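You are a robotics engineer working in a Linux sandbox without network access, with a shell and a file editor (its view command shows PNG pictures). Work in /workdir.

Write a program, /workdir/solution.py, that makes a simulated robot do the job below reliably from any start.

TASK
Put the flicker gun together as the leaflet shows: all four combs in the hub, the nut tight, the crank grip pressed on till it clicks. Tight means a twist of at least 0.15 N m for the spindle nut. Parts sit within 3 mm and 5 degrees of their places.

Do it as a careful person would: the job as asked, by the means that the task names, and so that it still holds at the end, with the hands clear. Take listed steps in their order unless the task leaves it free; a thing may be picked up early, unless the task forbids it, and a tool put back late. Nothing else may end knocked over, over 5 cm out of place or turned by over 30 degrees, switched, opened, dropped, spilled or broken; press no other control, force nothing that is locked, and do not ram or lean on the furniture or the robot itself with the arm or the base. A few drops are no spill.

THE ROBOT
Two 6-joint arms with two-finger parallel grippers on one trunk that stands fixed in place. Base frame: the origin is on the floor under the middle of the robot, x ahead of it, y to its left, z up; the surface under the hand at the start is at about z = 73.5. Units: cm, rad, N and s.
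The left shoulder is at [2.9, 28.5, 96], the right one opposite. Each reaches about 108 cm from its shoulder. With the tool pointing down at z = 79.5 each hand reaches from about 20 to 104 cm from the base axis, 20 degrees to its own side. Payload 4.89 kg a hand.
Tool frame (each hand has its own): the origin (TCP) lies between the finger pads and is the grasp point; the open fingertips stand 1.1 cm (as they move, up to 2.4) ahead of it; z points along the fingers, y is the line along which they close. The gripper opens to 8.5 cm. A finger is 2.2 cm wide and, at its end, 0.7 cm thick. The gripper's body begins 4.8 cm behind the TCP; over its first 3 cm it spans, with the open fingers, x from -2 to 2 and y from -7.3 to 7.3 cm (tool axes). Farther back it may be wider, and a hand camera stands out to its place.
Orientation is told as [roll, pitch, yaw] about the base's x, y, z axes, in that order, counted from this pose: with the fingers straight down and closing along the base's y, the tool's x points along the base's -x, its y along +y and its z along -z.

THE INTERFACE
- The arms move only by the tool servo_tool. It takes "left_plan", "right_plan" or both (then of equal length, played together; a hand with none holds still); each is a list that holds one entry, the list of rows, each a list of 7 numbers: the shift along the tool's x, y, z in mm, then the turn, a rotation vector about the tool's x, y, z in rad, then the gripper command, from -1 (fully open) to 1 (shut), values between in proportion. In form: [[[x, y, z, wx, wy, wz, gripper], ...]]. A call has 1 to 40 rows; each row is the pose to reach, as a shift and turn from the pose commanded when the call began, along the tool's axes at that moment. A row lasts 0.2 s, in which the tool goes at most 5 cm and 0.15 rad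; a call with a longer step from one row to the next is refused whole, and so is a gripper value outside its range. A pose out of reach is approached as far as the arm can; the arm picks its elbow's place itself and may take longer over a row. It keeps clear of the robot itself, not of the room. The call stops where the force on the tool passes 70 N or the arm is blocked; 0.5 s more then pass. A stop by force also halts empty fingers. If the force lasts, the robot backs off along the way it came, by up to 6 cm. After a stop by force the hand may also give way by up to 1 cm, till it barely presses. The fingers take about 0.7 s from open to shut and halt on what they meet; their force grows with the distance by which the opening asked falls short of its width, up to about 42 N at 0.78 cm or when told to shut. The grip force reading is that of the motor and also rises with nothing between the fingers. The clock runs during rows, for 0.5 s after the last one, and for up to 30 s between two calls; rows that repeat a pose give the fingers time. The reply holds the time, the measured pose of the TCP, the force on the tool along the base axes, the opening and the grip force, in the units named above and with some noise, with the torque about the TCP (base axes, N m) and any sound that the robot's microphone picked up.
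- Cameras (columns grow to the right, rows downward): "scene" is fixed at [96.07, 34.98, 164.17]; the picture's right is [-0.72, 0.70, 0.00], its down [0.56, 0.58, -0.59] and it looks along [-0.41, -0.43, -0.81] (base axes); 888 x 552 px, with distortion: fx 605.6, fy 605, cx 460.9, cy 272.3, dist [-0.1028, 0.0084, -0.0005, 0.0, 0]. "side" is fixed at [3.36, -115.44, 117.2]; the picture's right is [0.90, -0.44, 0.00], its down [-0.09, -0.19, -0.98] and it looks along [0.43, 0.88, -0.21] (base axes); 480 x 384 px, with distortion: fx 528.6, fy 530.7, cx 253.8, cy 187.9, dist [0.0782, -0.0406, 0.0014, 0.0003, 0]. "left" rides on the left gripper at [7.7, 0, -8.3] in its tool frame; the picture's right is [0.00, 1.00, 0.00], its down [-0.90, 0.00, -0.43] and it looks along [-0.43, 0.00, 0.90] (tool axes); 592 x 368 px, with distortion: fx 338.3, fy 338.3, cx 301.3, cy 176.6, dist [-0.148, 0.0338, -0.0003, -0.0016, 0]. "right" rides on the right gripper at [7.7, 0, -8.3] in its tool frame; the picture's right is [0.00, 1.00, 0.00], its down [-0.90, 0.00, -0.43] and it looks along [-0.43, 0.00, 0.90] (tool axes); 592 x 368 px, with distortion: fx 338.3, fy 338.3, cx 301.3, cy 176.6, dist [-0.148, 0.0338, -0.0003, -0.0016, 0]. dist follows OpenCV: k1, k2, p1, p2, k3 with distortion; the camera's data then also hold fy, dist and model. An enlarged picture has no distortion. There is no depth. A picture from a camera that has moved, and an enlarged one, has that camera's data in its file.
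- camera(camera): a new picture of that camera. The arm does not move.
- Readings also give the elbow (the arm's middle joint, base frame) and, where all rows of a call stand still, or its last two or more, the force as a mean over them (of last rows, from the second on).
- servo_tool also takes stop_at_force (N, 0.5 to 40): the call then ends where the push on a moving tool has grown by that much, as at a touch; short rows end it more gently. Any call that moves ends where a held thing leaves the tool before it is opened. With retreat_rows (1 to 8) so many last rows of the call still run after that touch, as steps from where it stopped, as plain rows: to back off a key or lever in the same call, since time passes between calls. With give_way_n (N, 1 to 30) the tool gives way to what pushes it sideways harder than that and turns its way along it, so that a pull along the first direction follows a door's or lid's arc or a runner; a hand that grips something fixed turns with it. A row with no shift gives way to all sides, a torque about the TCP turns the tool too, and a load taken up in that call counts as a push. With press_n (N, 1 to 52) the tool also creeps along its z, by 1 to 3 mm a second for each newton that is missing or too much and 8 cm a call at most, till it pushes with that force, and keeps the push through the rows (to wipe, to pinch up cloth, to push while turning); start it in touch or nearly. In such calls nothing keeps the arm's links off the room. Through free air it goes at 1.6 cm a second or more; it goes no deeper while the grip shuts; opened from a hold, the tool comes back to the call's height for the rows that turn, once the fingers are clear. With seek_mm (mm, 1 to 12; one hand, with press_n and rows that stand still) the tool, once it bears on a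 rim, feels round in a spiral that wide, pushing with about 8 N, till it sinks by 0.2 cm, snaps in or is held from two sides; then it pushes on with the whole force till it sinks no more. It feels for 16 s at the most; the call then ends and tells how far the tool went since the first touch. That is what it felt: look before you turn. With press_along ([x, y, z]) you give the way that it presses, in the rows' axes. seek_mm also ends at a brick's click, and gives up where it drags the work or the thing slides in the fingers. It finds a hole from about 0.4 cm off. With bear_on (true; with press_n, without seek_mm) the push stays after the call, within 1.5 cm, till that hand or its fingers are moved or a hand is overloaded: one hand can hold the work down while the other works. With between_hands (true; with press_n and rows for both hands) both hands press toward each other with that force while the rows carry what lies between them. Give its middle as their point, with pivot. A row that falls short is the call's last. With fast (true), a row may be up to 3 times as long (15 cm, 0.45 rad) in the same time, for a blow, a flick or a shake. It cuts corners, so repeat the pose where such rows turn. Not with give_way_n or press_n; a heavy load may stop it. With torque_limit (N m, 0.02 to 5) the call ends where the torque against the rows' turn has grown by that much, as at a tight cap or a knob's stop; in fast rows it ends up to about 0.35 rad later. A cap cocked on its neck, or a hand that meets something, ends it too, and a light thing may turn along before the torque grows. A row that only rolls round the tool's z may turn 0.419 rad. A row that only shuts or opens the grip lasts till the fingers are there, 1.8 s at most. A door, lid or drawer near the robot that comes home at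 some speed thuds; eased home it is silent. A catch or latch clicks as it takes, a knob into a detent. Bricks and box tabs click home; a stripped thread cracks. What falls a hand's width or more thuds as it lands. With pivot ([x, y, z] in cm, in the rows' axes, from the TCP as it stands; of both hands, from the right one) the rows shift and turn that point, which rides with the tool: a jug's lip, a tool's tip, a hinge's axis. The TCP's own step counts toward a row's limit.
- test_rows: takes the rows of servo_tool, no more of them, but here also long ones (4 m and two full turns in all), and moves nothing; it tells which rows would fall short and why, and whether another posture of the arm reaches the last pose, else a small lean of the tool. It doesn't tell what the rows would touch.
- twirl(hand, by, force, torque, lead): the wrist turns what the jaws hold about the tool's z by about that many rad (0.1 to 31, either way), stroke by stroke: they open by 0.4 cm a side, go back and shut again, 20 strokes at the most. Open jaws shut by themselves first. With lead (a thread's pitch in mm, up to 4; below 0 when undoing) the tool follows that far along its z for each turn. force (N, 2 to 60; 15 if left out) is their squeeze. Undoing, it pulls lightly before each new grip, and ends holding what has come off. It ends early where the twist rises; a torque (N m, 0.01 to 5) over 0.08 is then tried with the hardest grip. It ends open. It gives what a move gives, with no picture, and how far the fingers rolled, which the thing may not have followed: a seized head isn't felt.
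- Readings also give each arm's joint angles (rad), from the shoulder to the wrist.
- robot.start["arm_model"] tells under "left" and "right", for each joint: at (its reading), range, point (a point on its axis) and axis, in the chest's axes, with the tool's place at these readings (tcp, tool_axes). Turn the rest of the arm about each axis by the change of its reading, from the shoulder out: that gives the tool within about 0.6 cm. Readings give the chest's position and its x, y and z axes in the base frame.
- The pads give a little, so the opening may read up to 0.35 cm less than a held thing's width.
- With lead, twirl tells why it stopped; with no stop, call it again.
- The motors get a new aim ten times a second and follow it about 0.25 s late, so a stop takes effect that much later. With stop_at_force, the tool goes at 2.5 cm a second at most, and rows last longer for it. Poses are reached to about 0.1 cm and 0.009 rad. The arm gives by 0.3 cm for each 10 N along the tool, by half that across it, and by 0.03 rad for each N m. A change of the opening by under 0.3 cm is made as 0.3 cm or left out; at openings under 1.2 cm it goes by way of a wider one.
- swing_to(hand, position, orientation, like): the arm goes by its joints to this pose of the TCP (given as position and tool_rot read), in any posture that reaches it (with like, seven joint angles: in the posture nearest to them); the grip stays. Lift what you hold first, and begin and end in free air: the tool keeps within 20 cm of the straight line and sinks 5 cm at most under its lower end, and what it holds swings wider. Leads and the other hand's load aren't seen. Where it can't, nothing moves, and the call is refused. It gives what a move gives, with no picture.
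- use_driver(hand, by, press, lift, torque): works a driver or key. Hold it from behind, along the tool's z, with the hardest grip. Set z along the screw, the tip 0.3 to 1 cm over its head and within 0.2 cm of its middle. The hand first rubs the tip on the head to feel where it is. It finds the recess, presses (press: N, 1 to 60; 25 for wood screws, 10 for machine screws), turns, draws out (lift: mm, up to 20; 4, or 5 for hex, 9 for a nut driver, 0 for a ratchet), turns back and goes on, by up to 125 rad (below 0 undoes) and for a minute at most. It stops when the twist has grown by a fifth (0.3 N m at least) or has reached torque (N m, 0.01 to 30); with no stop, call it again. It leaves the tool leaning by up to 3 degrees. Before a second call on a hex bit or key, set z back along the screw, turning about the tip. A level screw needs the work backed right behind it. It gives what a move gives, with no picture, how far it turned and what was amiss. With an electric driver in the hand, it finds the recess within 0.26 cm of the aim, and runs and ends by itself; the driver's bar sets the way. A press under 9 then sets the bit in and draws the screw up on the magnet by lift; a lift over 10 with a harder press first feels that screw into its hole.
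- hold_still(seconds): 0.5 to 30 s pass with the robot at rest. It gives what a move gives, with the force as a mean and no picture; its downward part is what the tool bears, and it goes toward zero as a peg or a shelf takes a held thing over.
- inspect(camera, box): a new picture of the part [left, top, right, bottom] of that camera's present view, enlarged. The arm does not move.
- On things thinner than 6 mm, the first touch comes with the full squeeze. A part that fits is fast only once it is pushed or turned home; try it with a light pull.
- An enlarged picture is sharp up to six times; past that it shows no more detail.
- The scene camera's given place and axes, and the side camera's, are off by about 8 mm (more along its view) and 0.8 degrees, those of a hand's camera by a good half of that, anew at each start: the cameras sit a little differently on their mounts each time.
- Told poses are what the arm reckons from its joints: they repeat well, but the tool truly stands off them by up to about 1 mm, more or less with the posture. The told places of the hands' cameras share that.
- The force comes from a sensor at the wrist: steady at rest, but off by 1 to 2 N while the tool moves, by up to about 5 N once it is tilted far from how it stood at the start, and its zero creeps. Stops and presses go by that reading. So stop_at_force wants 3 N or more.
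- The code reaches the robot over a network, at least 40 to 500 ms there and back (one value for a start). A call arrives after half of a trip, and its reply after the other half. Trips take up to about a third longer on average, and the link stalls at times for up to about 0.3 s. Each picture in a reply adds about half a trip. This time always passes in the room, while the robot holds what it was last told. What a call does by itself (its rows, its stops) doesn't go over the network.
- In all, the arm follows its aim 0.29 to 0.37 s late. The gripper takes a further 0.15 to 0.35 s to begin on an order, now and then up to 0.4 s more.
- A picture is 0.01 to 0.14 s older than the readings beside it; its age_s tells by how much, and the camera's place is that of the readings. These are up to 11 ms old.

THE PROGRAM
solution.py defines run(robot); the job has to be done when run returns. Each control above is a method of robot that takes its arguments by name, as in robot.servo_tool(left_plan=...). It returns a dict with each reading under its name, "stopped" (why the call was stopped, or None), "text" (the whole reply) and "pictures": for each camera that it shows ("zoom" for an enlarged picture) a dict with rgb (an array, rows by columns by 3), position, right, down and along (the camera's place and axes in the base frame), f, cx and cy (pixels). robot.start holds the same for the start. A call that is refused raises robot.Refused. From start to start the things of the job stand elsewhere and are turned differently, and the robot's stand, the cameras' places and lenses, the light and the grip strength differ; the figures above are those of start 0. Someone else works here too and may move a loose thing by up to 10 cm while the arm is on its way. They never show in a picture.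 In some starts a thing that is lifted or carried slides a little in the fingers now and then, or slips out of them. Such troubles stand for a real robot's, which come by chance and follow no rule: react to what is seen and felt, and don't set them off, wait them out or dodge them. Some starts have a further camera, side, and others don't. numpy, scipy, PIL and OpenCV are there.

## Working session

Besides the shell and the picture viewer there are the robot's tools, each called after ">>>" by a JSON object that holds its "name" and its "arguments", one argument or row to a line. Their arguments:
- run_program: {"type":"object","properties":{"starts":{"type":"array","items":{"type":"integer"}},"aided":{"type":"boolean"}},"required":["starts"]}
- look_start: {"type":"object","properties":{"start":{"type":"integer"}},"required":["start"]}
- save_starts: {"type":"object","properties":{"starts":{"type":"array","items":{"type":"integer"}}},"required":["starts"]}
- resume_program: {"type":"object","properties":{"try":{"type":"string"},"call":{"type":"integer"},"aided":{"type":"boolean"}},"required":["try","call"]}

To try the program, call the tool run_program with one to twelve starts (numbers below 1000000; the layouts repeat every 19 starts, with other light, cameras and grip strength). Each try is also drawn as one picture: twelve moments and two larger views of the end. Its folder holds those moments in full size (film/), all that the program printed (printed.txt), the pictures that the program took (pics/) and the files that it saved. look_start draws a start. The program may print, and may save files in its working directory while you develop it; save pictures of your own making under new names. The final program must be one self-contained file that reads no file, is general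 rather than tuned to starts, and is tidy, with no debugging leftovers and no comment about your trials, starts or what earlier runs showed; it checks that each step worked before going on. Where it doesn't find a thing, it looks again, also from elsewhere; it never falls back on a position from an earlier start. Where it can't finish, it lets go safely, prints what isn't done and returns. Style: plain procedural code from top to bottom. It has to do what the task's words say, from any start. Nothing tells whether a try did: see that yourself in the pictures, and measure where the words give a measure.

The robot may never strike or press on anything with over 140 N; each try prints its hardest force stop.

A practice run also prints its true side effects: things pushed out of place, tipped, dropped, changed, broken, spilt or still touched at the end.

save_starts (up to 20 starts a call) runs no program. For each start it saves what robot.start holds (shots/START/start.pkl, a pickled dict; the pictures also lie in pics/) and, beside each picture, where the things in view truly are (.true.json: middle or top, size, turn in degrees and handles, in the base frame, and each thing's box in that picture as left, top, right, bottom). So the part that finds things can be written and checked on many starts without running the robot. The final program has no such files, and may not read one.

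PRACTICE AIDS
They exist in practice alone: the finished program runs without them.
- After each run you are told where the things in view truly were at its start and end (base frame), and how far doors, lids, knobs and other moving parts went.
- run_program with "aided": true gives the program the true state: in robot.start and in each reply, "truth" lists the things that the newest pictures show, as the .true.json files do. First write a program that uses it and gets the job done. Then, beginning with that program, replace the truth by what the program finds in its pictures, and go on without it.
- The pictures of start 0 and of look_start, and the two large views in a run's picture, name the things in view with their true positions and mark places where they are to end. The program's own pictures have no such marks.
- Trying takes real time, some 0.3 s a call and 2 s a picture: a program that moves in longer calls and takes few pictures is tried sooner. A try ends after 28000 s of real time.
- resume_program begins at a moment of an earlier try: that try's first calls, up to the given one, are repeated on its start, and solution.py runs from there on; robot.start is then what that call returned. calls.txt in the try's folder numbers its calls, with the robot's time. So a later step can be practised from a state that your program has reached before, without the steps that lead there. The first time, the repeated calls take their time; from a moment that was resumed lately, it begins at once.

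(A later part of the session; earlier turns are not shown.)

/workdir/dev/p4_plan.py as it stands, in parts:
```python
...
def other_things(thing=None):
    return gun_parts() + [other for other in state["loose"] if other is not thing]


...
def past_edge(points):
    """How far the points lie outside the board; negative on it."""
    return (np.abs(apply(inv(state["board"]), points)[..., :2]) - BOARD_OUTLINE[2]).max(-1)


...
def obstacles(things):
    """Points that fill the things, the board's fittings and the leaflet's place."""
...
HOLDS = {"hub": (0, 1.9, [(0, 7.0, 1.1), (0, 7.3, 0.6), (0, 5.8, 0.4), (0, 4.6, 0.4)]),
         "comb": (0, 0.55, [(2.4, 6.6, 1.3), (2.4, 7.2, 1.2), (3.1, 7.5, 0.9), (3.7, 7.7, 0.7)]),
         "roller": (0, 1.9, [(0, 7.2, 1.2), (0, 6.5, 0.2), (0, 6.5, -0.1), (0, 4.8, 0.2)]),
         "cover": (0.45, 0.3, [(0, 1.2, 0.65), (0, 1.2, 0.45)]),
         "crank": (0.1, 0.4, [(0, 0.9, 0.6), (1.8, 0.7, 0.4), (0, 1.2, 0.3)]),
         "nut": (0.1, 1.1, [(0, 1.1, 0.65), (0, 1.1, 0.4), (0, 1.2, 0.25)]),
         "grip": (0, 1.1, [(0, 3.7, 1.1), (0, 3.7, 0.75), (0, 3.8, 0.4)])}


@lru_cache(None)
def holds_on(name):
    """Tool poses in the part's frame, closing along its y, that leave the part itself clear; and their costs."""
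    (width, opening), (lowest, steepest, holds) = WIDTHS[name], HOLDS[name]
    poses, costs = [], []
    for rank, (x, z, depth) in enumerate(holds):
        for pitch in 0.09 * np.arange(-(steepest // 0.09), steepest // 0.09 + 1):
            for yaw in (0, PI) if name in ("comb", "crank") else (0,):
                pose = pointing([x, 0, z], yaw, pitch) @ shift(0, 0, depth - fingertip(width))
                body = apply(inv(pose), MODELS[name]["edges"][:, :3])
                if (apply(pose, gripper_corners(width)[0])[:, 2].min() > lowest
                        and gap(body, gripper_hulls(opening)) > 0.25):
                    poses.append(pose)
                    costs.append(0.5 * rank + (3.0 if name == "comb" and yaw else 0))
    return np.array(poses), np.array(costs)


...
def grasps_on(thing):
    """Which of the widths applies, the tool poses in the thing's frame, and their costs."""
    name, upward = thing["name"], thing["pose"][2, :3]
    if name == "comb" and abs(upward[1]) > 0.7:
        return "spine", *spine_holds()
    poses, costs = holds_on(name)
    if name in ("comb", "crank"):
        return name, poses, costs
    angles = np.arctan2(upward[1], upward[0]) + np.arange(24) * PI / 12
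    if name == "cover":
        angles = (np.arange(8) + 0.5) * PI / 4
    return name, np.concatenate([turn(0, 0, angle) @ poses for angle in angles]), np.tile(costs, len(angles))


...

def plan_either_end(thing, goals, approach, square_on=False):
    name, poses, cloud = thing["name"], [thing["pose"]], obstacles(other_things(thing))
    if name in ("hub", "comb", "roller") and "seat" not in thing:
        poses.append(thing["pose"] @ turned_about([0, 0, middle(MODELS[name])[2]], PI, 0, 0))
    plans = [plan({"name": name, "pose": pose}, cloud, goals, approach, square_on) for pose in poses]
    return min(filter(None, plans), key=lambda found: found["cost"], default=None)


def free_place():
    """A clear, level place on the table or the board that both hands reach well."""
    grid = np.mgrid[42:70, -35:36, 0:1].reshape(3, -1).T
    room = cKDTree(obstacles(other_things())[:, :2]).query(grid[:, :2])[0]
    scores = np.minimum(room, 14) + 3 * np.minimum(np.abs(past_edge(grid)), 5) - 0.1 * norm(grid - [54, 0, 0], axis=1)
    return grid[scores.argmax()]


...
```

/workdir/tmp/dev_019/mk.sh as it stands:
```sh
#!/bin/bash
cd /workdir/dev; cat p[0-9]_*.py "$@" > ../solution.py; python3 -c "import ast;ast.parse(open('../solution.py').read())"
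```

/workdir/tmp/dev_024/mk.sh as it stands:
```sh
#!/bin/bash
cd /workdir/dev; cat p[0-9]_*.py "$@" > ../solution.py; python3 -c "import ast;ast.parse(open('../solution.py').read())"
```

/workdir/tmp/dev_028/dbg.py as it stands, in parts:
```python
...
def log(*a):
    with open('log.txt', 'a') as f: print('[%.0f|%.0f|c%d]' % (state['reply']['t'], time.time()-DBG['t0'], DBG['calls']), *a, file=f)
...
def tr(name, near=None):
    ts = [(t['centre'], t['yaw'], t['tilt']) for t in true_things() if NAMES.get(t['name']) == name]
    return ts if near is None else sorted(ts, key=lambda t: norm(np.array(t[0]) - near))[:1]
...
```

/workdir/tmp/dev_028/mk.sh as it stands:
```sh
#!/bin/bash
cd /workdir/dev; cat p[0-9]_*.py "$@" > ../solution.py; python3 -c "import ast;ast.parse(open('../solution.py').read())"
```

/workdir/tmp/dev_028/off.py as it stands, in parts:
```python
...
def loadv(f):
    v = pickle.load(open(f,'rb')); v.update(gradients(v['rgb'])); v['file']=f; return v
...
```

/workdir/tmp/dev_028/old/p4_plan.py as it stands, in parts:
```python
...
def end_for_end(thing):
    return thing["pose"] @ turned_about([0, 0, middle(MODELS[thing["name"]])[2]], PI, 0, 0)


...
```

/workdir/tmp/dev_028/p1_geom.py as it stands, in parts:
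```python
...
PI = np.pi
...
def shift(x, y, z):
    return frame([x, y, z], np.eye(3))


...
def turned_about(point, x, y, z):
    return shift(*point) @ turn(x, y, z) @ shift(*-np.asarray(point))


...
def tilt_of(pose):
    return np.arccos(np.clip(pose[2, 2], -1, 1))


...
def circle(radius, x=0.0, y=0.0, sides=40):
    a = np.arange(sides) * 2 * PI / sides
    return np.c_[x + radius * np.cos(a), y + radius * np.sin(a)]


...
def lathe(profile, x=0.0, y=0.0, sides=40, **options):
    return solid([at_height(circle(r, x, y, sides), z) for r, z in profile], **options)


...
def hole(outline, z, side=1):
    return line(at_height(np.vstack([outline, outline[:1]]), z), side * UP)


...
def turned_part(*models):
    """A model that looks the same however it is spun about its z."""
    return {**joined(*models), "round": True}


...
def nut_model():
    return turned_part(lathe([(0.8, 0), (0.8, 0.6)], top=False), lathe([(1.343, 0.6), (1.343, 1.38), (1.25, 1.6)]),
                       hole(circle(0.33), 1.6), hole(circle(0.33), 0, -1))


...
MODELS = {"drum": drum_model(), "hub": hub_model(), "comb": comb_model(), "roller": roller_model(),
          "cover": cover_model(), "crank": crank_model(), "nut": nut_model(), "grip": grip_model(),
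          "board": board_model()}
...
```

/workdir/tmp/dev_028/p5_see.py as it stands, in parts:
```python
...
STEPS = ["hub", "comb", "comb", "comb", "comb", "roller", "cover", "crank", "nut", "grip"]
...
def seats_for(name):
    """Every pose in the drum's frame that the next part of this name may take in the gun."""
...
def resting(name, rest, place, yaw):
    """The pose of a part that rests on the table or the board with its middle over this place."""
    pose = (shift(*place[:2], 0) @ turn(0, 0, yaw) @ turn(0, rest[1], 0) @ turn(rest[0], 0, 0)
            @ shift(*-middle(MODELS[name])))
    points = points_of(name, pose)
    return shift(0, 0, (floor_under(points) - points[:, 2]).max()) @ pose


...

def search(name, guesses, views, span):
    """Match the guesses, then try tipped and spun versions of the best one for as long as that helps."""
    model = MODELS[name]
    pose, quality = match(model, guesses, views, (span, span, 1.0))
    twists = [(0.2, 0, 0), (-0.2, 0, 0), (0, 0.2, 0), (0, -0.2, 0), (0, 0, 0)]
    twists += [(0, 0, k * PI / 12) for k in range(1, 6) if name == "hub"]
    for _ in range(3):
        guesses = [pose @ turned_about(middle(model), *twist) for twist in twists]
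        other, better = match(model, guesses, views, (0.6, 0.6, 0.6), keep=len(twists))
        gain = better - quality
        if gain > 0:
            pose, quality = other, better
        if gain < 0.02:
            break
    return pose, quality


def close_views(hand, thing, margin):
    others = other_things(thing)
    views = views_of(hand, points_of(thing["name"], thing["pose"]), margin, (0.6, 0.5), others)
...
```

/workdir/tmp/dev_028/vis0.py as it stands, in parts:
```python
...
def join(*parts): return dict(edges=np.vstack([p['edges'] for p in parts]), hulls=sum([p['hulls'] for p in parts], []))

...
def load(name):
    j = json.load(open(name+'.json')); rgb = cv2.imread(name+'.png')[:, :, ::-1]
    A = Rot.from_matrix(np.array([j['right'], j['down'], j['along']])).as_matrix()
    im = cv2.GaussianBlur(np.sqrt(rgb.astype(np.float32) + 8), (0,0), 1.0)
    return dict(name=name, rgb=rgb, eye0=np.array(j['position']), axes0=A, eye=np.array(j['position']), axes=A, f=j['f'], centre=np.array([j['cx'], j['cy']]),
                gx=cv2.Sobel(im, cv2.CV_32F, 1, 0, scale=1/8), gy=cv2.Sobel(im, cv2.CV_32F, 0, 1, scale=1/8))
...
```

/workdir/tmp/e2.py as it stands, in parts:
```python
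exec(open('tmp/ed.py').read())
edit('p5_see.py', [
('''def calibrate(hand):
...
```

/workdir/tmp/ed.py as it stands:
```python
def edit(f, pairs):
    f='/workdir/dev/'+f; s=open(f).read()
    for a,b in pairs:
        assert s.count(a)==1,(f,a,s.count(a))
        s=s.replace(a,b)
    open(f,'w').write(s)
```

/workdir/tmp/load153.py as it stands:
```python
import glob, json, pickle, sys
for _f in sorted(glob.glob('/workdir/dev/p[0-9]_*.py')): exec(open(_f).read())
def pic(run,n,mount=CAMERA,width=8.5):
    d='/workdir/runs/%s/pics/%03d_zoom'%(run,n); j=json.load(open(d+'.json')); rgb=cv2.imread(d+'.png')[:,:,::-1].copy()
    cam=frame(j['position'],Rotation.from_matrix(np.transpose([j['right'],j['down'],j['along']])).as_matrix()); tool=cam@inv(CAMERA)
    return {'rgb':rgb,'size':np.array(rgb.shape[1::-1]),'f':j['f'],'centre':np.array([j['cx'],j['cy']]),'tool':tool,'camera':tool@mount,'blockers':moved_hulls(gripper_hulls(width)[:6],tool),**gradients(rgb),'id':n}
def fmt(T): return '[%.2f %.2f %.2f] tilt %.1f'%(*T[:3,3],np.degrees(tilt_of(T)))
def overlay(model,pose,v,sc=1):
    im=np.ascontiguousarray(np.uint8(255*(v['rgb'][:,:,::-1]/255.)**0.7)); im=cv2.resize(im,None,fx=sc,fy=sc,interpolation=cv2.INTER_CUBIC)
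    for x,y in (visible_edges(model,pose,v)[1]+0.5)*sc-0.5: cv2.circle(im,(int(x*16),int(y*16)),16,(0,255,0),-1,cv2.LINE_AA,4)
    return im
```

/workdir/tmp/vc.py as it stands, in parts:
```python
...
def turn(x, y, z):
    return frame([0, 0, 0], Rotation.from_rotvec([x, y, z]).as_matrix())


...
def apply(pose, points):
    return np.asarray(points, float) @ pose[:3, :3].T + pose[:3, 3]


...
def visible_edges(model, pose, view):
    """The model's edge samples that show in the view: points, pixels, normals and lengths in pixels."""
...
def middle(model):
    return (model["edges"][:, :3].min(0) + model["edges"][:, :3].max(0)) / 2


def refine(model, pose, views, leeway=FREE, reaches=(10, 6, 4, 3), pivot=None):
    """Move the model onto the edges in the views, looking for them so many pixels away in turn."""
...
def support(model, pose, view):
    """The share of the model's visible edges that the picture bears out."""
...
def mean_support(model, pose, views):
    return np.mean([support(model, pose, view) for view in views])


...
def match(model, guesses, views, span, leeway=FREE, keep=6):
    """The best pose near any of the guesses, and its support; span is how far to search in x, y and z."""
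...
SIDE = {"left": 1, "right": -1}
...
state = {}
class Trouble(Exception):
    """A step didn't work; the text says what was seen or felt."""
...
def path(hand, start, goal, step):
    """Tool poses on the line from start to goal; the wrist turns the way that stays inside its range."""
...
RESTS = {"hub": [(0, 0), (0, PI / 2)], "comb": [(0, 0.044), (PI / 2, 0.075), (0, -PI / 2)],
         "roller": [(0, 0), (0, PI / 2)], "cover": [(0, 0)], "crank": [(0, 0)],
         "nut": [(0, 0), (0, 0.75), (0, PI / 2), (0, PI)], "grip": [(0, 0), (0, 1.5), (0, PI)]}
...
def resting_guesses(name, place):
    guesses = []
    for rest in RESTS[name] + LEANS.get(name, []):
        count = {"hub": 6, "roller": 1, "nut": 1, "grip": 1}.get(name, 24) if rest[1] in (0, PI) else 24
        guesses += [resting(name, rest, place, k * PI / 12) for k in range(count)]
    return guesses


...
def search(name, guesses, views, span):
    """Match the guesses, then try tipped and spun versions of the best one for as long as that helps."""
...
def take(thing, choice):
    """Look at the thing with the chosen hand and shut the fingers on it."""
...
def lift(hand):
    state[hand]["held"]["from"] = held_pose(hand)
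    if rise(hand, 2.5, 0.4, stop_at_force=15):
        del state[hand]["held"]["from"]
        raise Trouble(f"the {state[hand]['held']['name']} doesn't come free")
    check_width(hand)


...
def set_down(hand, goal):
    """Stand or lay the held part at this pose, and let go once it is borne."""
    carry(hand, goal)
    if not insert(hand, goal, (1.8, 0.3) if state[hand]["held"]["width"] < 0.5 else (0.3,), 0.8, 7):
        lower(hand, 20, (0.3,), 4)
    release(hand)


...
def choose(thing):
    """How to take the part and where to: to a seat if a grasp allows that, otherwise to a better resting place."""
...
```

View /workdir/tmp/m.png

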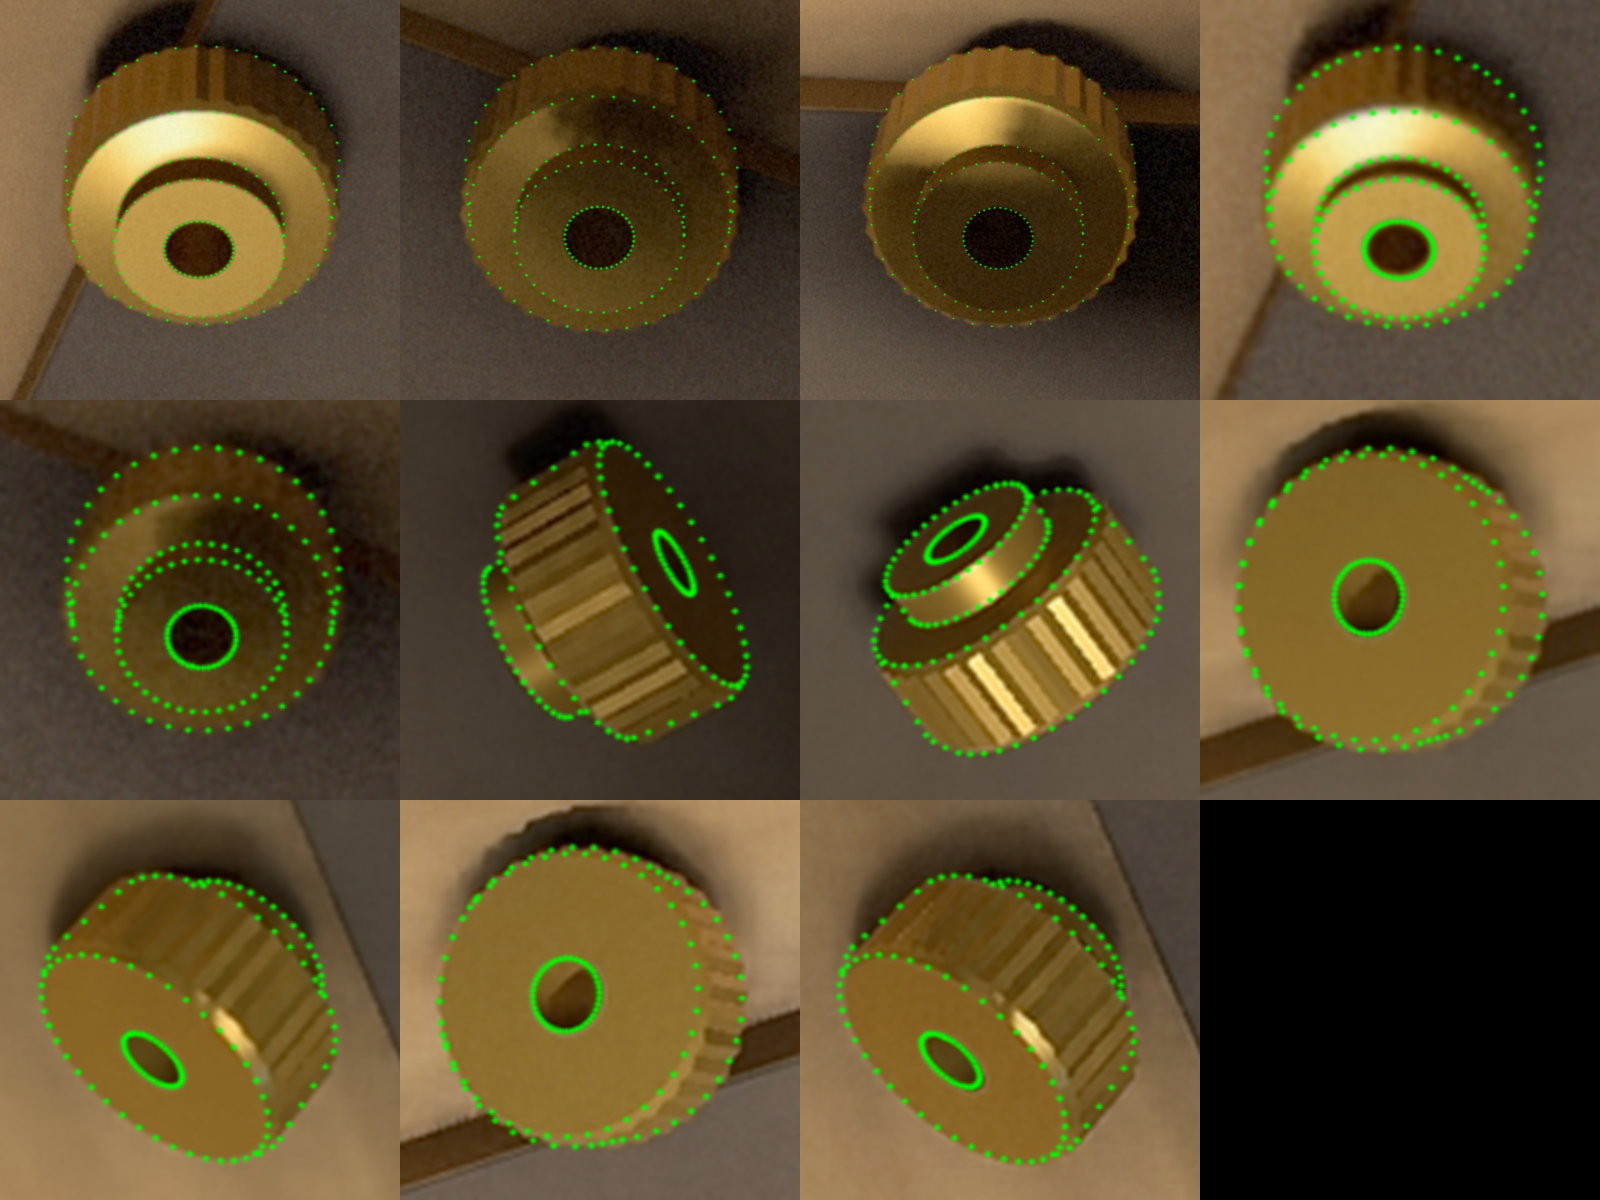

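```bash
cd /workdir && python3 - <<'E'
import glob,re
for f in sorted(glob.glob('runs/*/log.txt')):
    L=open(f).read().split('\n'); part=None
    for i,l in enumerate(L):
        m=re.search(r'== (\w+)',l)
        if m: part=m.group(1)
        if 'TROUBLE' in l and ('slipped' in l or 'fingers read' in l):
            where=l.split('<',1)[1].strip()[:45]
            before=[x for x in L[:i] if 'search '+part in x and re.search(r'q 0\.[5-9]',x)]
            res=[]
            for x in L[i+1:]:
                if 'search '+part in x and re.search(r'q 0\.[5-9]',x): res.append(re.search(r'true (.*\])',x).group(1))
                if 'surveyed' in x or 'TROUBLE' in x: break
            odd=[r for r in res if not re.search(r'-90.0, 2\)',r)] if part=='comb' else res[:1]
            b=re.search(r'true (.*\])',before[-1]).group(1) if before and part!='comb' else ''
            print(f.split('/')[1],part,where,'|',b,'->',odd[:1])
E
```

```text
013_start42 comb call<follow<travel<carry<put_on<place_part<in |  -> []
013_start42 grip call<follow<travel<carry<put_on<place_part<in | [([67.6, -26.6, 75.8], -43.0, 82)] -> ['[([72.5, -30.0, 75.8], -7.0, 80)]']
013_start43 crank call<follow<travel<carry<put_on<place_part<in | [([65.7, 16.6, 75.5], 72.0, 0)] -> ['[([67.1, 14.4, 75.5], 65.0, 0)]']
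013_start47 comb call<follow<travel<carry<put_on<place_part<in |  -> ['[([79.7, -8.9, 76.0], 8.0, 70)]']
013_start47 comb call<follow<travel<carry<put_on<place_part<in |  -> ['[([44.6, 8.1, 73.8], -153.0, 90)]']
013_start47 comb call<follow<travel<carry<put_on<place_part<in |  -> ['[([44.7, -7.9, 73.8], 154.0, 90)]']
013_start47 cover call<follow<travel<carry<put_on<place_part<in | [([78.9, 46.8, 75.9], -55.0, 4)] -> ['[([78.8, 45.6, 76.0], -58.0, 5)]']
013_start47 cover call<follow<travel<carry<put_on<place_part<in | [([78.8, 45.6, 76.0], -58.0, 5)] -> []
013_start47 cover check_width<carry<set_down<let_go<assemble<ru | [([78.8, 45.6, 76.0], -58.0, 5)] -> ['[([79.1, 45.5, 76.0], -58.0, 5)]']
013_start48 roller call<follow<travel<carry<put_on<place_part<in | [([61.0, -31.0, 78.6], -90.0, 0)] -> ['[([61.0, -28.0, 78.6], -66.0, 0)]']
018_start50 hub check_width<take<place_part<install<assemble< | [([51.6, -26.2, 78.6], -103.0, 0)] -> ['[([57.5, -29.7, 78.6], -104.0, 0)]']
018_start50 hub call<follow<travel<carry<put_on<place_part<in | [([57.5, -29.7, 78.6], -104.0, 0)] -> ['[([57.7, -29.8, 78.6], -107.0, 0)]']
018_start54 comb call<follow<move<rise<lift<place_part<install |  -> []
018_start54 crank call<follow<travel<carry<put_on<place_part<in | [([53.4, 34.3, 75.5], 171.0, 0)] -> ['[([55.7, 28.1, 75.5], 132.0, 0)]']
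018_start55 comb call<follow<travel<carry<put_on<place_part<in |  -> []
018_start55 comb check_width<take<place_part<install<assemble< |  -> ['[([68.6, -3.2, 74.7], 138.0, 90)]']
018_start55 crank call<follow<move<rise<lift<place_part<install | [([50.6, 49.2, 75.5], -104.0, 0)] -> ['[([50.6, 49.5, 75.5], -103.0, 0)]']
018_start55 crank call<follow<travel<carry<put_on<place_part<in | [([50.6, 49.5, 75.5], -103.0, 0)] -> ['[([57.0, 34.7, 75.5], -66.0, 0)]']
018_start55 nut call<follow<travel<carry<put_on<place_part<in | [([45.5, 6.6, 74.6], -63.0, 43)] -> ['[([46.0, 6.5, 74.5], -73.0, 16)]']
018_start55 nut call<follow<move<rise<lift<place_part<install | [([46.0, 6.5, 74.5], -73.0, 16)] -> ['[([45.9, 6.6, 74.6], -70.0, 43)]']
018_start60 hub call<follow<travel<carry<put_on<place_part<in | [([40.7, -9.2, 77.7], -50.0, 0)] -> ['[([50.1, -5.7, 78.6], -44.0, 0)]']
018_start60 comb call<follow<travel<carry<put_on<place_part<in |  -> ['[([54.4, -10.5, 77.0], 142.0, 90)]']
018_start60 grip call<follow<travel<carry<put_on<place_part<in | [([55.0, -45.9, 75.3], -168.0, 71)] -> ['[([61.9, -37.8, 75.8], 141.0, 80)]']
019_start65 crank call<follow<travel<carry<put_on<place_part<in | [([48.8, 23.4, 74.6], 88.0, 0)] -> ['[([47.7, 21.7, 74.6], 99.0, 0)]']
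019_start67 hub call<follow<travel<carry<put_on<place_part<in | [([46.6, -6.8, 77.7], -68.0, 0)] -> ['[([33.7, -5.4, 76.1], -95.0, 90)]']
019_start69 hub check_width<take<place_part<install<assemble< | [([51.6, -26.2, 78.6], -103.0, 0)] -> ['[([57.0, -18.6, 78.6], -106.0, 0)]']
019_start69 comb call<follow<travel<carry<put_on<place_part<in |  -> ['[([52.9, -26.3, 74.7], -116.0, 90)]']
019_start70 nut call<follow<move<rise<lift<place_part<install | [([63.4, 29.7, 75.2], -168.0, 0)] -> ['[([63.4, 29.6, 75.2], -167.0, 0)]']
019_start71 nut call<follow<move<rise<lift<place_part<install | [([62.4, 12.7, 75.2], -80.0, 0)] -> ['[([62.5, 12.5, 75.2], -89.0, 0)]']
019_start71 nut call<follow<travel<carry<put_on<place_part<in | [([62.5, 12.5, 75.2], -89.0, 0)] -> ['[([60.8, 11.3, 75.6], -56.0, 90)]']
019_start71 nut call<follow<move<rise<lift<place_part<install | [([60.8, 11.3, 75.6], -56.0, 90)] -> ['[([50.0, -0.1, 74.3], -177.0, 0)]']
023_start12 hub call<follow<travel<carry<put_on<place_part<in | [([51.6, -26.2, 78.6], -103.0, 0)] -> ['[([53.7, -21.1, 78.6], -112.0, 0)]']
023_start74 nut call<follow<travel<carry<put_on<place_part<in | [([45.5, 6.6, 74.6], -63.0, 43)] -> ['[([46.0, 7.0, 74.5], -62.0, 15)]']
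024_start100 roller call<follow<move<insert<set_down<place_part<i | [([65.2, -5.7, 75.5], 114.0, 90)] -> ['[([50.4, -3.9, 74.3], 116.0, 90)]']
025_start100 comb call<follow<travel<carry<put_on<place_part<in |  -> []
025_start103 comb call<follow<travel<carry<put_on<place_part<in |  -> ['[([61.4, -23.9, 74.7], -75.0, 90)]']
025_start103 comb call<follow<travel<carry<set_down<place_part< |  -> ['[([61.4, -23.1, 74.7], -66.0, 90)]']
025_start104 hub call<follow<travel<carry<put_on<place_part<in | [([45.6, -30.7, 76.0], 92.0, 90)] -> ['[([25.7, 13.9, 76.0], -68.0, 91)]']
025_start95 hub call<follow<travel<put_on<place_part<install< | [([44.0, -16.5, 77.7], 80.0, 0)] -> ['[([52.7, -11.3, 78.6], 77.0, 0)]']
026_start113 cover call<follow<move<rise<lift<place_part<install | [([83.6, 43.0, 76.0], -2.0, 5)] -> ['[([83.6, 43.1, 76.0], -2.0, 5)]']
026_start116 hub check_width<take<place_part<install<assemble< | [([58.7, -11.5, 78.6], -48.0, 0)] -> ['[([60.2, -20.9, 78.6], -42.0, 0)]']
027_start118 crank call<follow<move<rise<lift<place_part<install | [([66.5, 35.5, 76.2], 31.0, 14)] -> ['[([66.4, 35.3, 76.2], 30.0, 14)]']
027_start124 comb call<follow<travel<carry<put_on<place_part<in |  -> ['[([84.1, -31.1, 74.7], -145.0, 90)]']
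027_start124 comb call<follow<travel<carry<put_on<place_part<in |  -> ['[([45.2, -0.2, 77.6], -45.0, 178)]']
027_start124 cover call<follow<move<rise<lift<place_part<install | [([76.5, 29.2, 76.0], -1.0, 0)] -> ['[([76.5, 29.3, 76.0], -2.0, 0)]']
027_start124 cover call<follow<travel<carry<put_on<place_part<in | [([76.5, 29.3, 76.0], -2.0, 0)] -> ['[([76.6, 29.5, 76.0], -3.0, 0)]']
027_start125 roller call<follow<travel<carry<put_on<place_part<in | [([56.0, -31.0, 78.6], -90.0, 0)] -> ['[([56.8, -17.5, 78.6], -62.0, 0)]']
```

```bash
cd /workdir && python3 - <<'E'
exec(open('tmp/ed.py').read())
edit('p1_geom.py',[
('''    return turned_part(lathe([(0.8, 0), (0.8, 0.6)], top=False), lathe([(1.343, 0.6), (1.343, 1.38), (1.25, 1.6)]),
                       hole(circle(0.33), 1.6), hole(circle(0.33), 0, -1))''',
'''    return turned_part(lathe([(0.8, 0), (0.8, 0.38)]), hole(circle(0.33), 1.6), hole(circle(0.33), 0, -1),
                       lathe([(0.8, 0.38), (1.27, 0.48), (1.343, 0.65), (1.343, 1.38), (1.25, 1.6)]))'''),
])
E
cat > tmp/flip.py <<'E'
exec(open('dev/off.py').read()); exec(open('tmp/load153.py').read())
import re
part=sys.argv[1]; k=int(sys.argv[2]); M=MODELS[part]
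old=turned_part(lathe([(0.8, 0), (0.8, 0.6)], top=False), lathe([(1.343, 0.6), (1.343, 1.38), (1.25, 1.6)]),hole(circle(0.33), 1.6), hole(circle(0.33), 0, -1))
def explained(pose,vs): return sum(support(M,pose,v)*visible_edges(M,pose,v)[3].sum() for v in vs)
def test(tag,vs,place,tt):
    pose,q=search(part,resting_guesses(part,place),vs,2.0)
    fl=pose@turned_about(middle(M),PI,0,0)
    other,q2=match(M,[fl],vs,(0.3,0.3,0.6))
    print(tag,'true',tt,'| tilt %.0f q %.2f old %.2f | tilt %.0f q %.2f | ratio %.2f'%(np.degrees(tilt_of(pose)),q,mean_support(old,refine(old,pose,vs),vs),np.degrees(tilt_of(other)),q2,explained(other,vs)/explained(pose,vs)),flush=True)
if k==0 and part=='nut':
    drum,mount=pickle.load(open('tmp/m153.pkl','rb')); state['board']=shift(65,-4,drum[2,3])
    for ns in ((465,468),(471,475),(475,479)): test('153',[pic('030_start153',n,mount) for n in ns],np.array([47.6,37.4,75]),180)
jobs=[]
for f in sorted(glob.glob('runs/*/log.txt')):
    if f<'runs/018': continue
    seen=0
    for l in open(f):
        m=re.search(r'search %s q (0\.[5-9]\d).*true \[\((\[.*\]), (.*), (\d+)\)\] v(\d+)'%part,l)
        if m and seen<2: seen+=1; jobs.append((os.path.dirname(f),int(m.group(5)),eval(m.group(2)),int(m.group(4))))
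for d,i,c,tt in jobs[k::2]:
    fs=[glob.glob('%s/v%03d_*.pkl'%(d,j)) for j in (i-1,i)]
    if not all(fs): continue
    vs=[loadv(f[0]) for f in fs]; state['board']=vs[0]['board']; test(d[5:],vs,np.array(c),tt)
E
(python3 tmp/flip.py nut 0 > tmp/i1.txt 2>&1 &  python3 tmp/flip.py nut 1 > tmp/i2.txt 2>&1; wait); head -3 tmp/i1.txt; cat tmp/i1.txt tmp/i2.txt | wc -l;  cat tmp/i1.txt tmp/i2.txt | awk '{print $NF, $0}' | sort -n | cut -d' ' -f2- | tail -22
```

```text
153 true 180 | tilt 180 q 0.70 old 0.61 | tilt 2 q 0.64 | ratio 0.62
153 true 180 | tilt 180 q 0.64 old 0.59 | tilt 1 q 0.54 | ratio 0.58
153 true 180 | tilt 179 q 0.53 old 0.50 | tilt 0 q 0.53 | ratio 0.68
133
019_start70 true 0 | tilt 0 q 0.78 old 0.79 | tilt 178 q 0.48 | ratio 0.92
019_start72 true 0 | tilt 2 q 0.86 old 0.87 | tilt 180 q 0.53 | ratio 0.92
024_start103 true 0 | tilt 1 q 0.84 old 0.83 | tilt 180 q 0.53 | ratio 0.92
024_start106 true 0 | tilt 2 q 0.82 old 0.82 | tilt 180 q 0.51 | ratio 0.92
025_start103 true 0 | tilt 2 q 0.83 old 0.84 | tilt 180 q 0.52 | ratio 0.92
025_start108 true 0 | tilt 1 q 0.76 old 0.77 | tilt 178 q 0.48 | ratio 0.92
025_start95 true 0 | tilt 1 q 0.82 old 0.83 | tilt 180 q 0.52 | ratio 0.92
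026_start118 true 0 | tilt 1 q 0.89 old 0.89 | tilt 179 q 0.56 | ratio 0.92
027_start118 true 0 | tilt 1 q 0.87 old 0.88 | tilt 179 q 0.54 | ratio 0.92
027_start121 true 0 | tilt 1 q 0.88 old 0.87 | tilt 179 q 0.55 | ratio 0.92
027_start125 true 0 | tilt 1 q 0.85 old 0.85 | tilt 179 q 0.53 | ratio 0.92
027_start128 true 0 | tilt 1 q 0.80 old 0.79 | tilt 179 q 0.50 | ratio 0.92
019_start70 true 0 | tilt 1 q 0.80 old 0.82 | tilt 178 q 0.50 | ratio 0.93
023_start82 true 0 | tilt 1 q 0.84 old 0.85 | tilt 179 q 0.53 | ratio 0.93
024_start103 true 0 | tilt 1 q 0.83 old 0.83 | tilt 179 q 0.52 | ratio 0.93
027_start126 true 0 | tilt 1 q 0.84 old 0.85 | tilt 179 q 0.53 | ratio 0.93
018_start53 true 0 | tilt 1 q 0.80 old 0.79 | tilt 177 q 0.50 | ratio 0.94
023_start12 true 0 | tilt 2 q 0.79 old 0.81 | tilt 179 q 0.51 | ratio 0.94
023_start12 true 0 | tilt 2 q 0.80 old 0.80 | tilt 180 q 0.51 | ratio 0.94
023_start74 true 15 | tilt 14 q 0.81 old 0.81 | tilt 167 q 0.52 | ratio 0.94
026_start116 true 0 | tilt 1 q 0.86 old 0.85 | tilt 179 q 0.55 | ratio 0.94
026_start113 true 0 | tilt 2 q 0.83 old 0.84 | tilt 180 q 0.53 | ratio 0.95
```

```bash
cd /workdir && python3 - <<'E'
exec(open('tmp/ed.py').read())
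edit('p4_plan.py',[
('''    if name in ("comb", "crank"):
        return name, poses, costs
''','''    if name in ("comb", "crank"):
        return name, poses, costs
    if name in ("nut", "grip") and upward[2] < -0.5:
        poses = turned_about([0, 0, HOLDS[name][2][0][1]], PI, 0, 0) @ poses
'''),
('''def plan_either_end(thing, goals, approach, square_on=False):
    name, poses, cloud = thing["name"], [thing["pose"]], obstacles(other_things(thing))
    if name in ("hub", "comb", "roller") and "seat" not in thing:
        poses.append(thing["pose"] @ turned_about([0, 0, middle(MODELS[name])[2]], PI, 0, 0))
''','''def end_for_end(name, pose):
    return pose @ turned_about([0, 0, middle(MODELS[name])[2]], PI, 0, 0)


def plan_either_end(thing, goals, approach, square_on=False):
    name, poses, cloud = thing["name"], [thing["pose"]], obstacles(other_things(thing))
    if name in ("hub", "comb", "roller") and "seat" not in thing:
        poses.append(end_for_end(name, thing["pose"]))
'''),
])
edit('p5_see.py',[
('''def search(name, guesses, views, span):
''','''def nut_either_way(pose, views):
    """The nut's outline is alike from both sides, so the way up that explains more of the picture wins."""
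    model = MODELS["nut"]
    poses = [pose, match(model, [end_for_end("nut", pose)], views, (0.3, 0.3, 0.6))[0]]
    return max(poses, key=lambda way: sum(support(model, way, view) * visible_edges(model, way, view)[3].sum() ** 0.5
                                          for view in views))


def search(name, guesses, views, span):
'''),
('''        if gain < 0.02:
            break
    return pose, quality
''','''        if gain < 0.02:
            break
    if name == "nut" and quality > 0:
        pose = nut_either_way(pose, views)
        quality = mean_support(model, pose, views)
    return pose, quality
'''),
])
E
cat > tmp/pflip.py <<'E'
import glob, time
for _f in sorted(glob.glob('/workdir/dev/p[0-9]_*.py')): exec(open(_f).read())
state.update(loose=[],fitted=[],blocked=[],surveys=1)
for h in SIDE: state[h]={'shoulder':np.array([6.0,42.0*SIDE[h],96.0])}
for x,y in ((65,-4),(80,11)):
  state['board']=shift(x,y,74.4); state['drum']=shift(x+0.5,y,74.4)
  for name,k in (('nut',8),('grip',9)):
    state['fitted']=[]
    for n in STEPS[:k]: state['fitted'].append({'name':n,'pose':seats_for(n)[0]})
    for p,dz in (([x-17.4,y+41],0),([x-30,y+10],0),([x-10,y-30],0),([x-5,y],9.2)):
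        pose=shift(0,0,dz)@resting(name,(0,PI),p,0.3); out=[]
        for _ in range(4):
            th={'name':name,'pose':pose}; state['loose']=[th]; t=time.process_time()
            try: r=choose(th)
            except Trouble: out.append('none'); break
            tl=lambda T:np.degrees(np.arccos(np.clip(-T[2,2],-1,1)))
            out.append('%s tilt->%.0f tool %.0f/%.0f cost %.1f cpu %.0f'%('D' if 'seat' in r else 'R',np.degrees(tilt_of(r['goal'])),tl(r['pose']@r['grasp']),tl(r['goal']@r['grasp']),r['cost'],time.process_time()-t))
            if 'seat' in r: break
            pose=r['goal']
        print(name,p,dz,' | '.join(out))
E
python3 tmp/pflip.py
```

```text
nut [47.6, 37] 0 R tilt->180 tool 5/5 cost 1.6 cpu 1 | R tilt->180 tool 0/0 cost 1.0 cpu 1 | R tilt->180 tool 0/0 cost 1.0 cpu 1 | R tilt->180 tool 0/0 cost 1.0 cpu 1
nut [35, 6] 0 R tilt->180 tool 0/0 cost 1.0 cpu 1 | R tilt->180 tool 0/0 cost 1.0 cpu 1 | R tilt->180 tool 0/0 cost 1.0 cpu 1 | R tilt->180 tool 0/0 cost 1.0 cpu 1
nut [55, -34] 0 R tilt->180 tool 0/0 cost 1.0 cpu 1 | R tilt->180 tool 0/0 cost 1.0 cpu 1 | R tilt->180 tool 0/0 cost 1.0 cpu 1 | R tilt->180 tool 0/0 cost 1.0 cpu 1
nut [60, -4] 9.2 none
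grip [47.6, 37] 0 R tilt->86 tool 46/48 cost 4.7 cpu 0 | D tilt->0 tool 29/57 cost 4.0 cpu 0
grip [35, 6] 0 R tilt->86 tool 46/48 cost 4.7 cpu 0 | D tilt->0 tool 45/41 cost 3.6 cpu 0
grip [55, -34] 0 R tilt->86 tool 46/48 cost 4.7 cpu 0 | D tilt->0 tool 45/41 cost 3.6 cpu 0
grip [60, -4] 9.2 R tilt->180 tool 0/0 cost 0.9 cpu 3 | R tilt->86 tool 46/48 cost 4.8 cpu 0 | D tilt->0 tool 40/46 cost 3.7 cpu 0
nut [62.6, 52] 0 R tilt->180 tool 0/0 cost 2.4 cpu 1 | R tilt->180 tool 0/0 cost 1.0 cpu 1 | R tilt->180 tool 0/0 cost 1.0 cpu 1 | R tilt->180 tool 0/0 cost 1.0 cpu 1
nut [50, 21] 0 R tilt->180 tool 0/0 cost 1.0 cpu 1 | R tilt->180 tool 0/0 cost 1.0 cpu 1 | R tilt->180 tool 0/0 cost 1.0 cpu 1 | R tilt->180 tool 0/0 cost 1.0 cpu 1
nut [70, -19] 0 R tilt->180 tool 0/0 cost 1.0 cpu 1 | R tilt->180 tool 0/0 cost 1.0 cpu 1 | R tilt->180 tool 0/0 cost 1.0 cpu 1 | R tilt->180 tool 0/0 cost 1.0 cpu 1
nut [75, 11] 9.2 none
grip [62.6, 52] 0 R tilt->86 tool 46/48 cost 4.7 cpu 0 | D tilt->0 tool 45/41 cost 3.6 cpu 0
grip [50, 21] 0 R tilt->86 tool 46/48 cost 4.7 cpu 0 | D tilt->0 tool 45/41 cost 3.6 cpu 0
grip [70, -19] 0 R tilt->86 tool 46/48 cost 4.9 cpu 0 | D tilt->0 tool 34/52 cost 3.8 cpu 0
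grip [75, 11] 9.2 R tilt->180 tool 5/5 cost 0.6 cpu 2 | R tilt->86 tool 46/48 cost 5.3 cpu 0 | D tilt->0 tool 45/41 cost 3.6 cpu 0
```

```bash
cd /workdir && python3 - <<'E'
exec(open('tmp/ed.py').read())
edit('p4_plan.py',[
('''    if name in ("nut", "grip") and upward[2] < -0.5:
        poses = turned_about([0, 0, HOLDS[name][2][0][1]], PI, 0, 0) @ poses
''',''),
('''    poses, costs = holds_on(name)
''','''    poses, costs = holds_on(name, name in UPTURNED_HOLDS and upward[2] < -0.5)
'''),
('''def end_for_end(name, pose):
    return pose @ turned_about([0, 0, middle(MODELS[name])[2]], PI, 0, 0)


''',''),
('''poses.append(end_for_end(name, thing["pose"]))''','''poses.append(thing["pose"] @ end_for_end(name))'''),
('''(0, 3.8, 0.4)])}


@lru_cache(None)
def holds_on(name):
''','''(0, 3.8, 0.4)])}
# The holds on parts that stand on their heads, with z counted from the head.
UPTURNED_HOLDS = {"nut": [(0, 0.8, 0.5), (0, 1.35, 0.55)], "grip": [(0, 1.6, 0.8)]}


def end_for_end(name):
    return turned_about([0, 0, middle(MODELS[name])[2]], PI, 0, 0)


@lru_cache(None)
def holds_on(name, upturned):
'''),
('''    poses, costs = [], []
    for rank, (x, z, depth) in enumerate(holds):
''','''    stance, poses, costs = end_for_end(name) if upturned else np.eye(4), [], []
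    for rank, (x, z, depth) in enumerate(UPTURNED_HOLDS[name] if upturned else holds):
'''),
('''body = apply(inv(pose), MODELS[name]["edges"][:, :3])''','''body = apply(inv(stance @ pose), MODELS[name]["edges"][:, :3])'''),
('''                    poses.append(pose)
''','''                    poses.append(stance @ pose)
'''),
])
edit('p5_see.py',[('[end_for_end("nut", pose)]','[pose @ end_for_end("nut")]')])
E
python3 tmp/pflip.py
```

```text
nut [47.6, 37] 0 R tilt->90 tool 46/44 cost 3.9 cpu 0 | R tilt->43 tool 33/14 cost 2.3 cpu 0 | D tilt->0 tool 43/0 cost 2.2 cpu 0
nut [35, 6] 0 R tilt->90 tool 46/44 cost 3.9 cpu 0 | R tilt->0 tool 59/31 cost 4.3 cpu 0 | D tilt->0 tool 0/0 cost 0.2 cpu 1
nut [55, -34] 0 R tilt->90 tool 46/44 cost 3.9 cpu 0 | R tilt->0 tool 59/31 cost 4.3 cpu 0 | D tilt->0 tool 0/0 cost 0.2 cpu 1
nut [60, -4] 9.2 R tilt->90 tool 31/59 cost 6.2 cpu 1 | R tilt->0 tool 44/46 cost 4.5 cpu 0 | D tilt->0 tool 0/0 cost 0.2 cpu 1
grip [47.6, 37] 0 R tilt->86 tool 46/48 cost 3.7 cpu 0 | D tilt->0 tool 29/57 cost 4.0 cpu 0
grip [35, 6] 0 R tilt->86 tool 46/48 cost 3.7 cpu 0 | D tilt->0 tool 45/41 cost 3.6 cpu 0
grip [55, -34] 0 R tilt->86 tool 46/48 cost 3.7 cpu 0 | D tilt->0 tool 45/41 cost 3.6 cpu 0
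grip [60, -4] 9.2 R tilt->180 tool 5/5 cost 0.1 cpu 1 | R tilt->86 tool 46/48 cost 3.8 cpu 0 | D tilt->0 tool 40/46 cost 3.7 cpu 0
nut [62.6, 52] 0 R tilt->90 tool 46/44 cost 3.9 cpu 0 | R tilt->0 tool 44/46 cost 4.4 cpu 0 | D tilt->0 tool 0/0 cost 0.2 cpu 1
nut [50, 21] 0 R tilt->90 tool 46/44 cost 3.9 cpu 0 | R tilt->0 tool 44/46 cost 4.4 cpu 0 | D tilt->0 tool 0/0 cost 0.2 cpu 1
nut [70, -19] 0 R tilt->90 tool 46/44 cost 4.1 cpu 0 | R tilt->0 tool 44/46 cost 4.6 cpu 0 | D tilt->0 tool 0/0 cost 0.8 cpu 1
nut [75, 11] 9.2 R tilt->90 tool 31/59 cost 5.7 cpu 0 | R tilt->0 tool 59/31 cost 4.4 cpu 0 | D tilt->0 tool 0/0 cost 0.2 cpu 1
grip [62.6, 52] 0 R tilt->86 tool 46/48 cost 3.7 cpu 0 | D tilt->0 tool 45/41 cost 3.6 cpu 0
grip [50, 21] 0 R tilt->86 tool 46/48 cost 3.7 cpu 0 | D tilt->0 tool 45/41 cost 3.6 cpu 0
grip [70, -19] 0 R tilt->86 tool 46/48 cost 3.9 cpu 0 | D tilt->0 tool 34/52 cost 3.8 cpu 0
grip [75, 11] 9.2 R tilt->180 tool 5/5 cost 0.1 cpu 0 | R tilt->86 tool 46/48 cost 4.3 cpu 0 | D tilt->0 tool 45/41 cost 3.6 cpu 0
```

```bash
cd /workdir && cat > dev/flipdev.py <<'E'

RNG = np.random.default_rng()
def some_place():
    grid = np.mgrid[45:72, -45:46, 0:1].reshape(3, -1).T
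    room = cKDTree(obstacles(other_things())[:, :2]).query(grid[:, :2])[0]
    ok = grid[(room > 10) & (np.abs(past_edge(grid)) > 3.5)]
    return ok[RNG.integers(len(ok))]
def stand_on_head(name):
    global grasps_on
    plain = grasps_on
    thing = [t for t in state['loose'] if t['name'] == name][0]
    for rest in (RESTS[name][-2], RESTS[name][-1]):
        if rest[1] < 2 and tilt_of(thing['pose']) > 1.2: continue
        if rest[1] > 2:
            def grasps_on(t):
                poses, costs = holds_on(name, True); up = t['pose'][2, :3]
                angles = np.arctan2(up[1], up[0]) + np.arange(24) * PI / 12
                return name, np.concatenate([turn(0, 0, a) @ poses for a in angles]), np.tile(costs, len(angles))
        try:
            for _ in range(4):
                place = free_place() if rest[1] < 2 else some_place()
                choice = plan_either_end(thing, [resting(name, rest, place, k * PI / 12) for k in range(24)], 5)
                if choice: break
        finally: grasps_on = plain
        if not choice: raise Trouble('setup: no plan')
        take(thing, choice); lift(choice['hand']); set_down(choice['hand'], choice['goal'])
        thing = {'name': name, 'pose': choice['goal']}; state['loose'].append(thing)
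TODO = ['nut', 'grip']
@wrapped
def w_install(inner, name):
    if name == 'nut' and TODO:
        while TODO:
            part = TODO.pop(0); log('SETUP', part); stand_on_head(part)
        raise Trouble('setup done')
    return inner(name)
_way = nut_either_way
def nut_either_way(pose, views):
    model = MODELS['nut']; poses = [pose, match(model, [pose @ end_for_end('nut')], views, (0.3, 0.3, 0.6))[0]]
    log('   way', [('%.0f' % np.degrees(tilt_of(p)), '%.2f' % mean_support(model, p, views), '%.1f' % sum(support(model, p, v) * visible_edges(model, p, v)[3].sum() ** 0.5 for v in views)) for p in poses], tr('nut'))
    return _way(pose, views)
E
dev/mk.sh dbg.py flipdev.py
```

```text
(no output)
```

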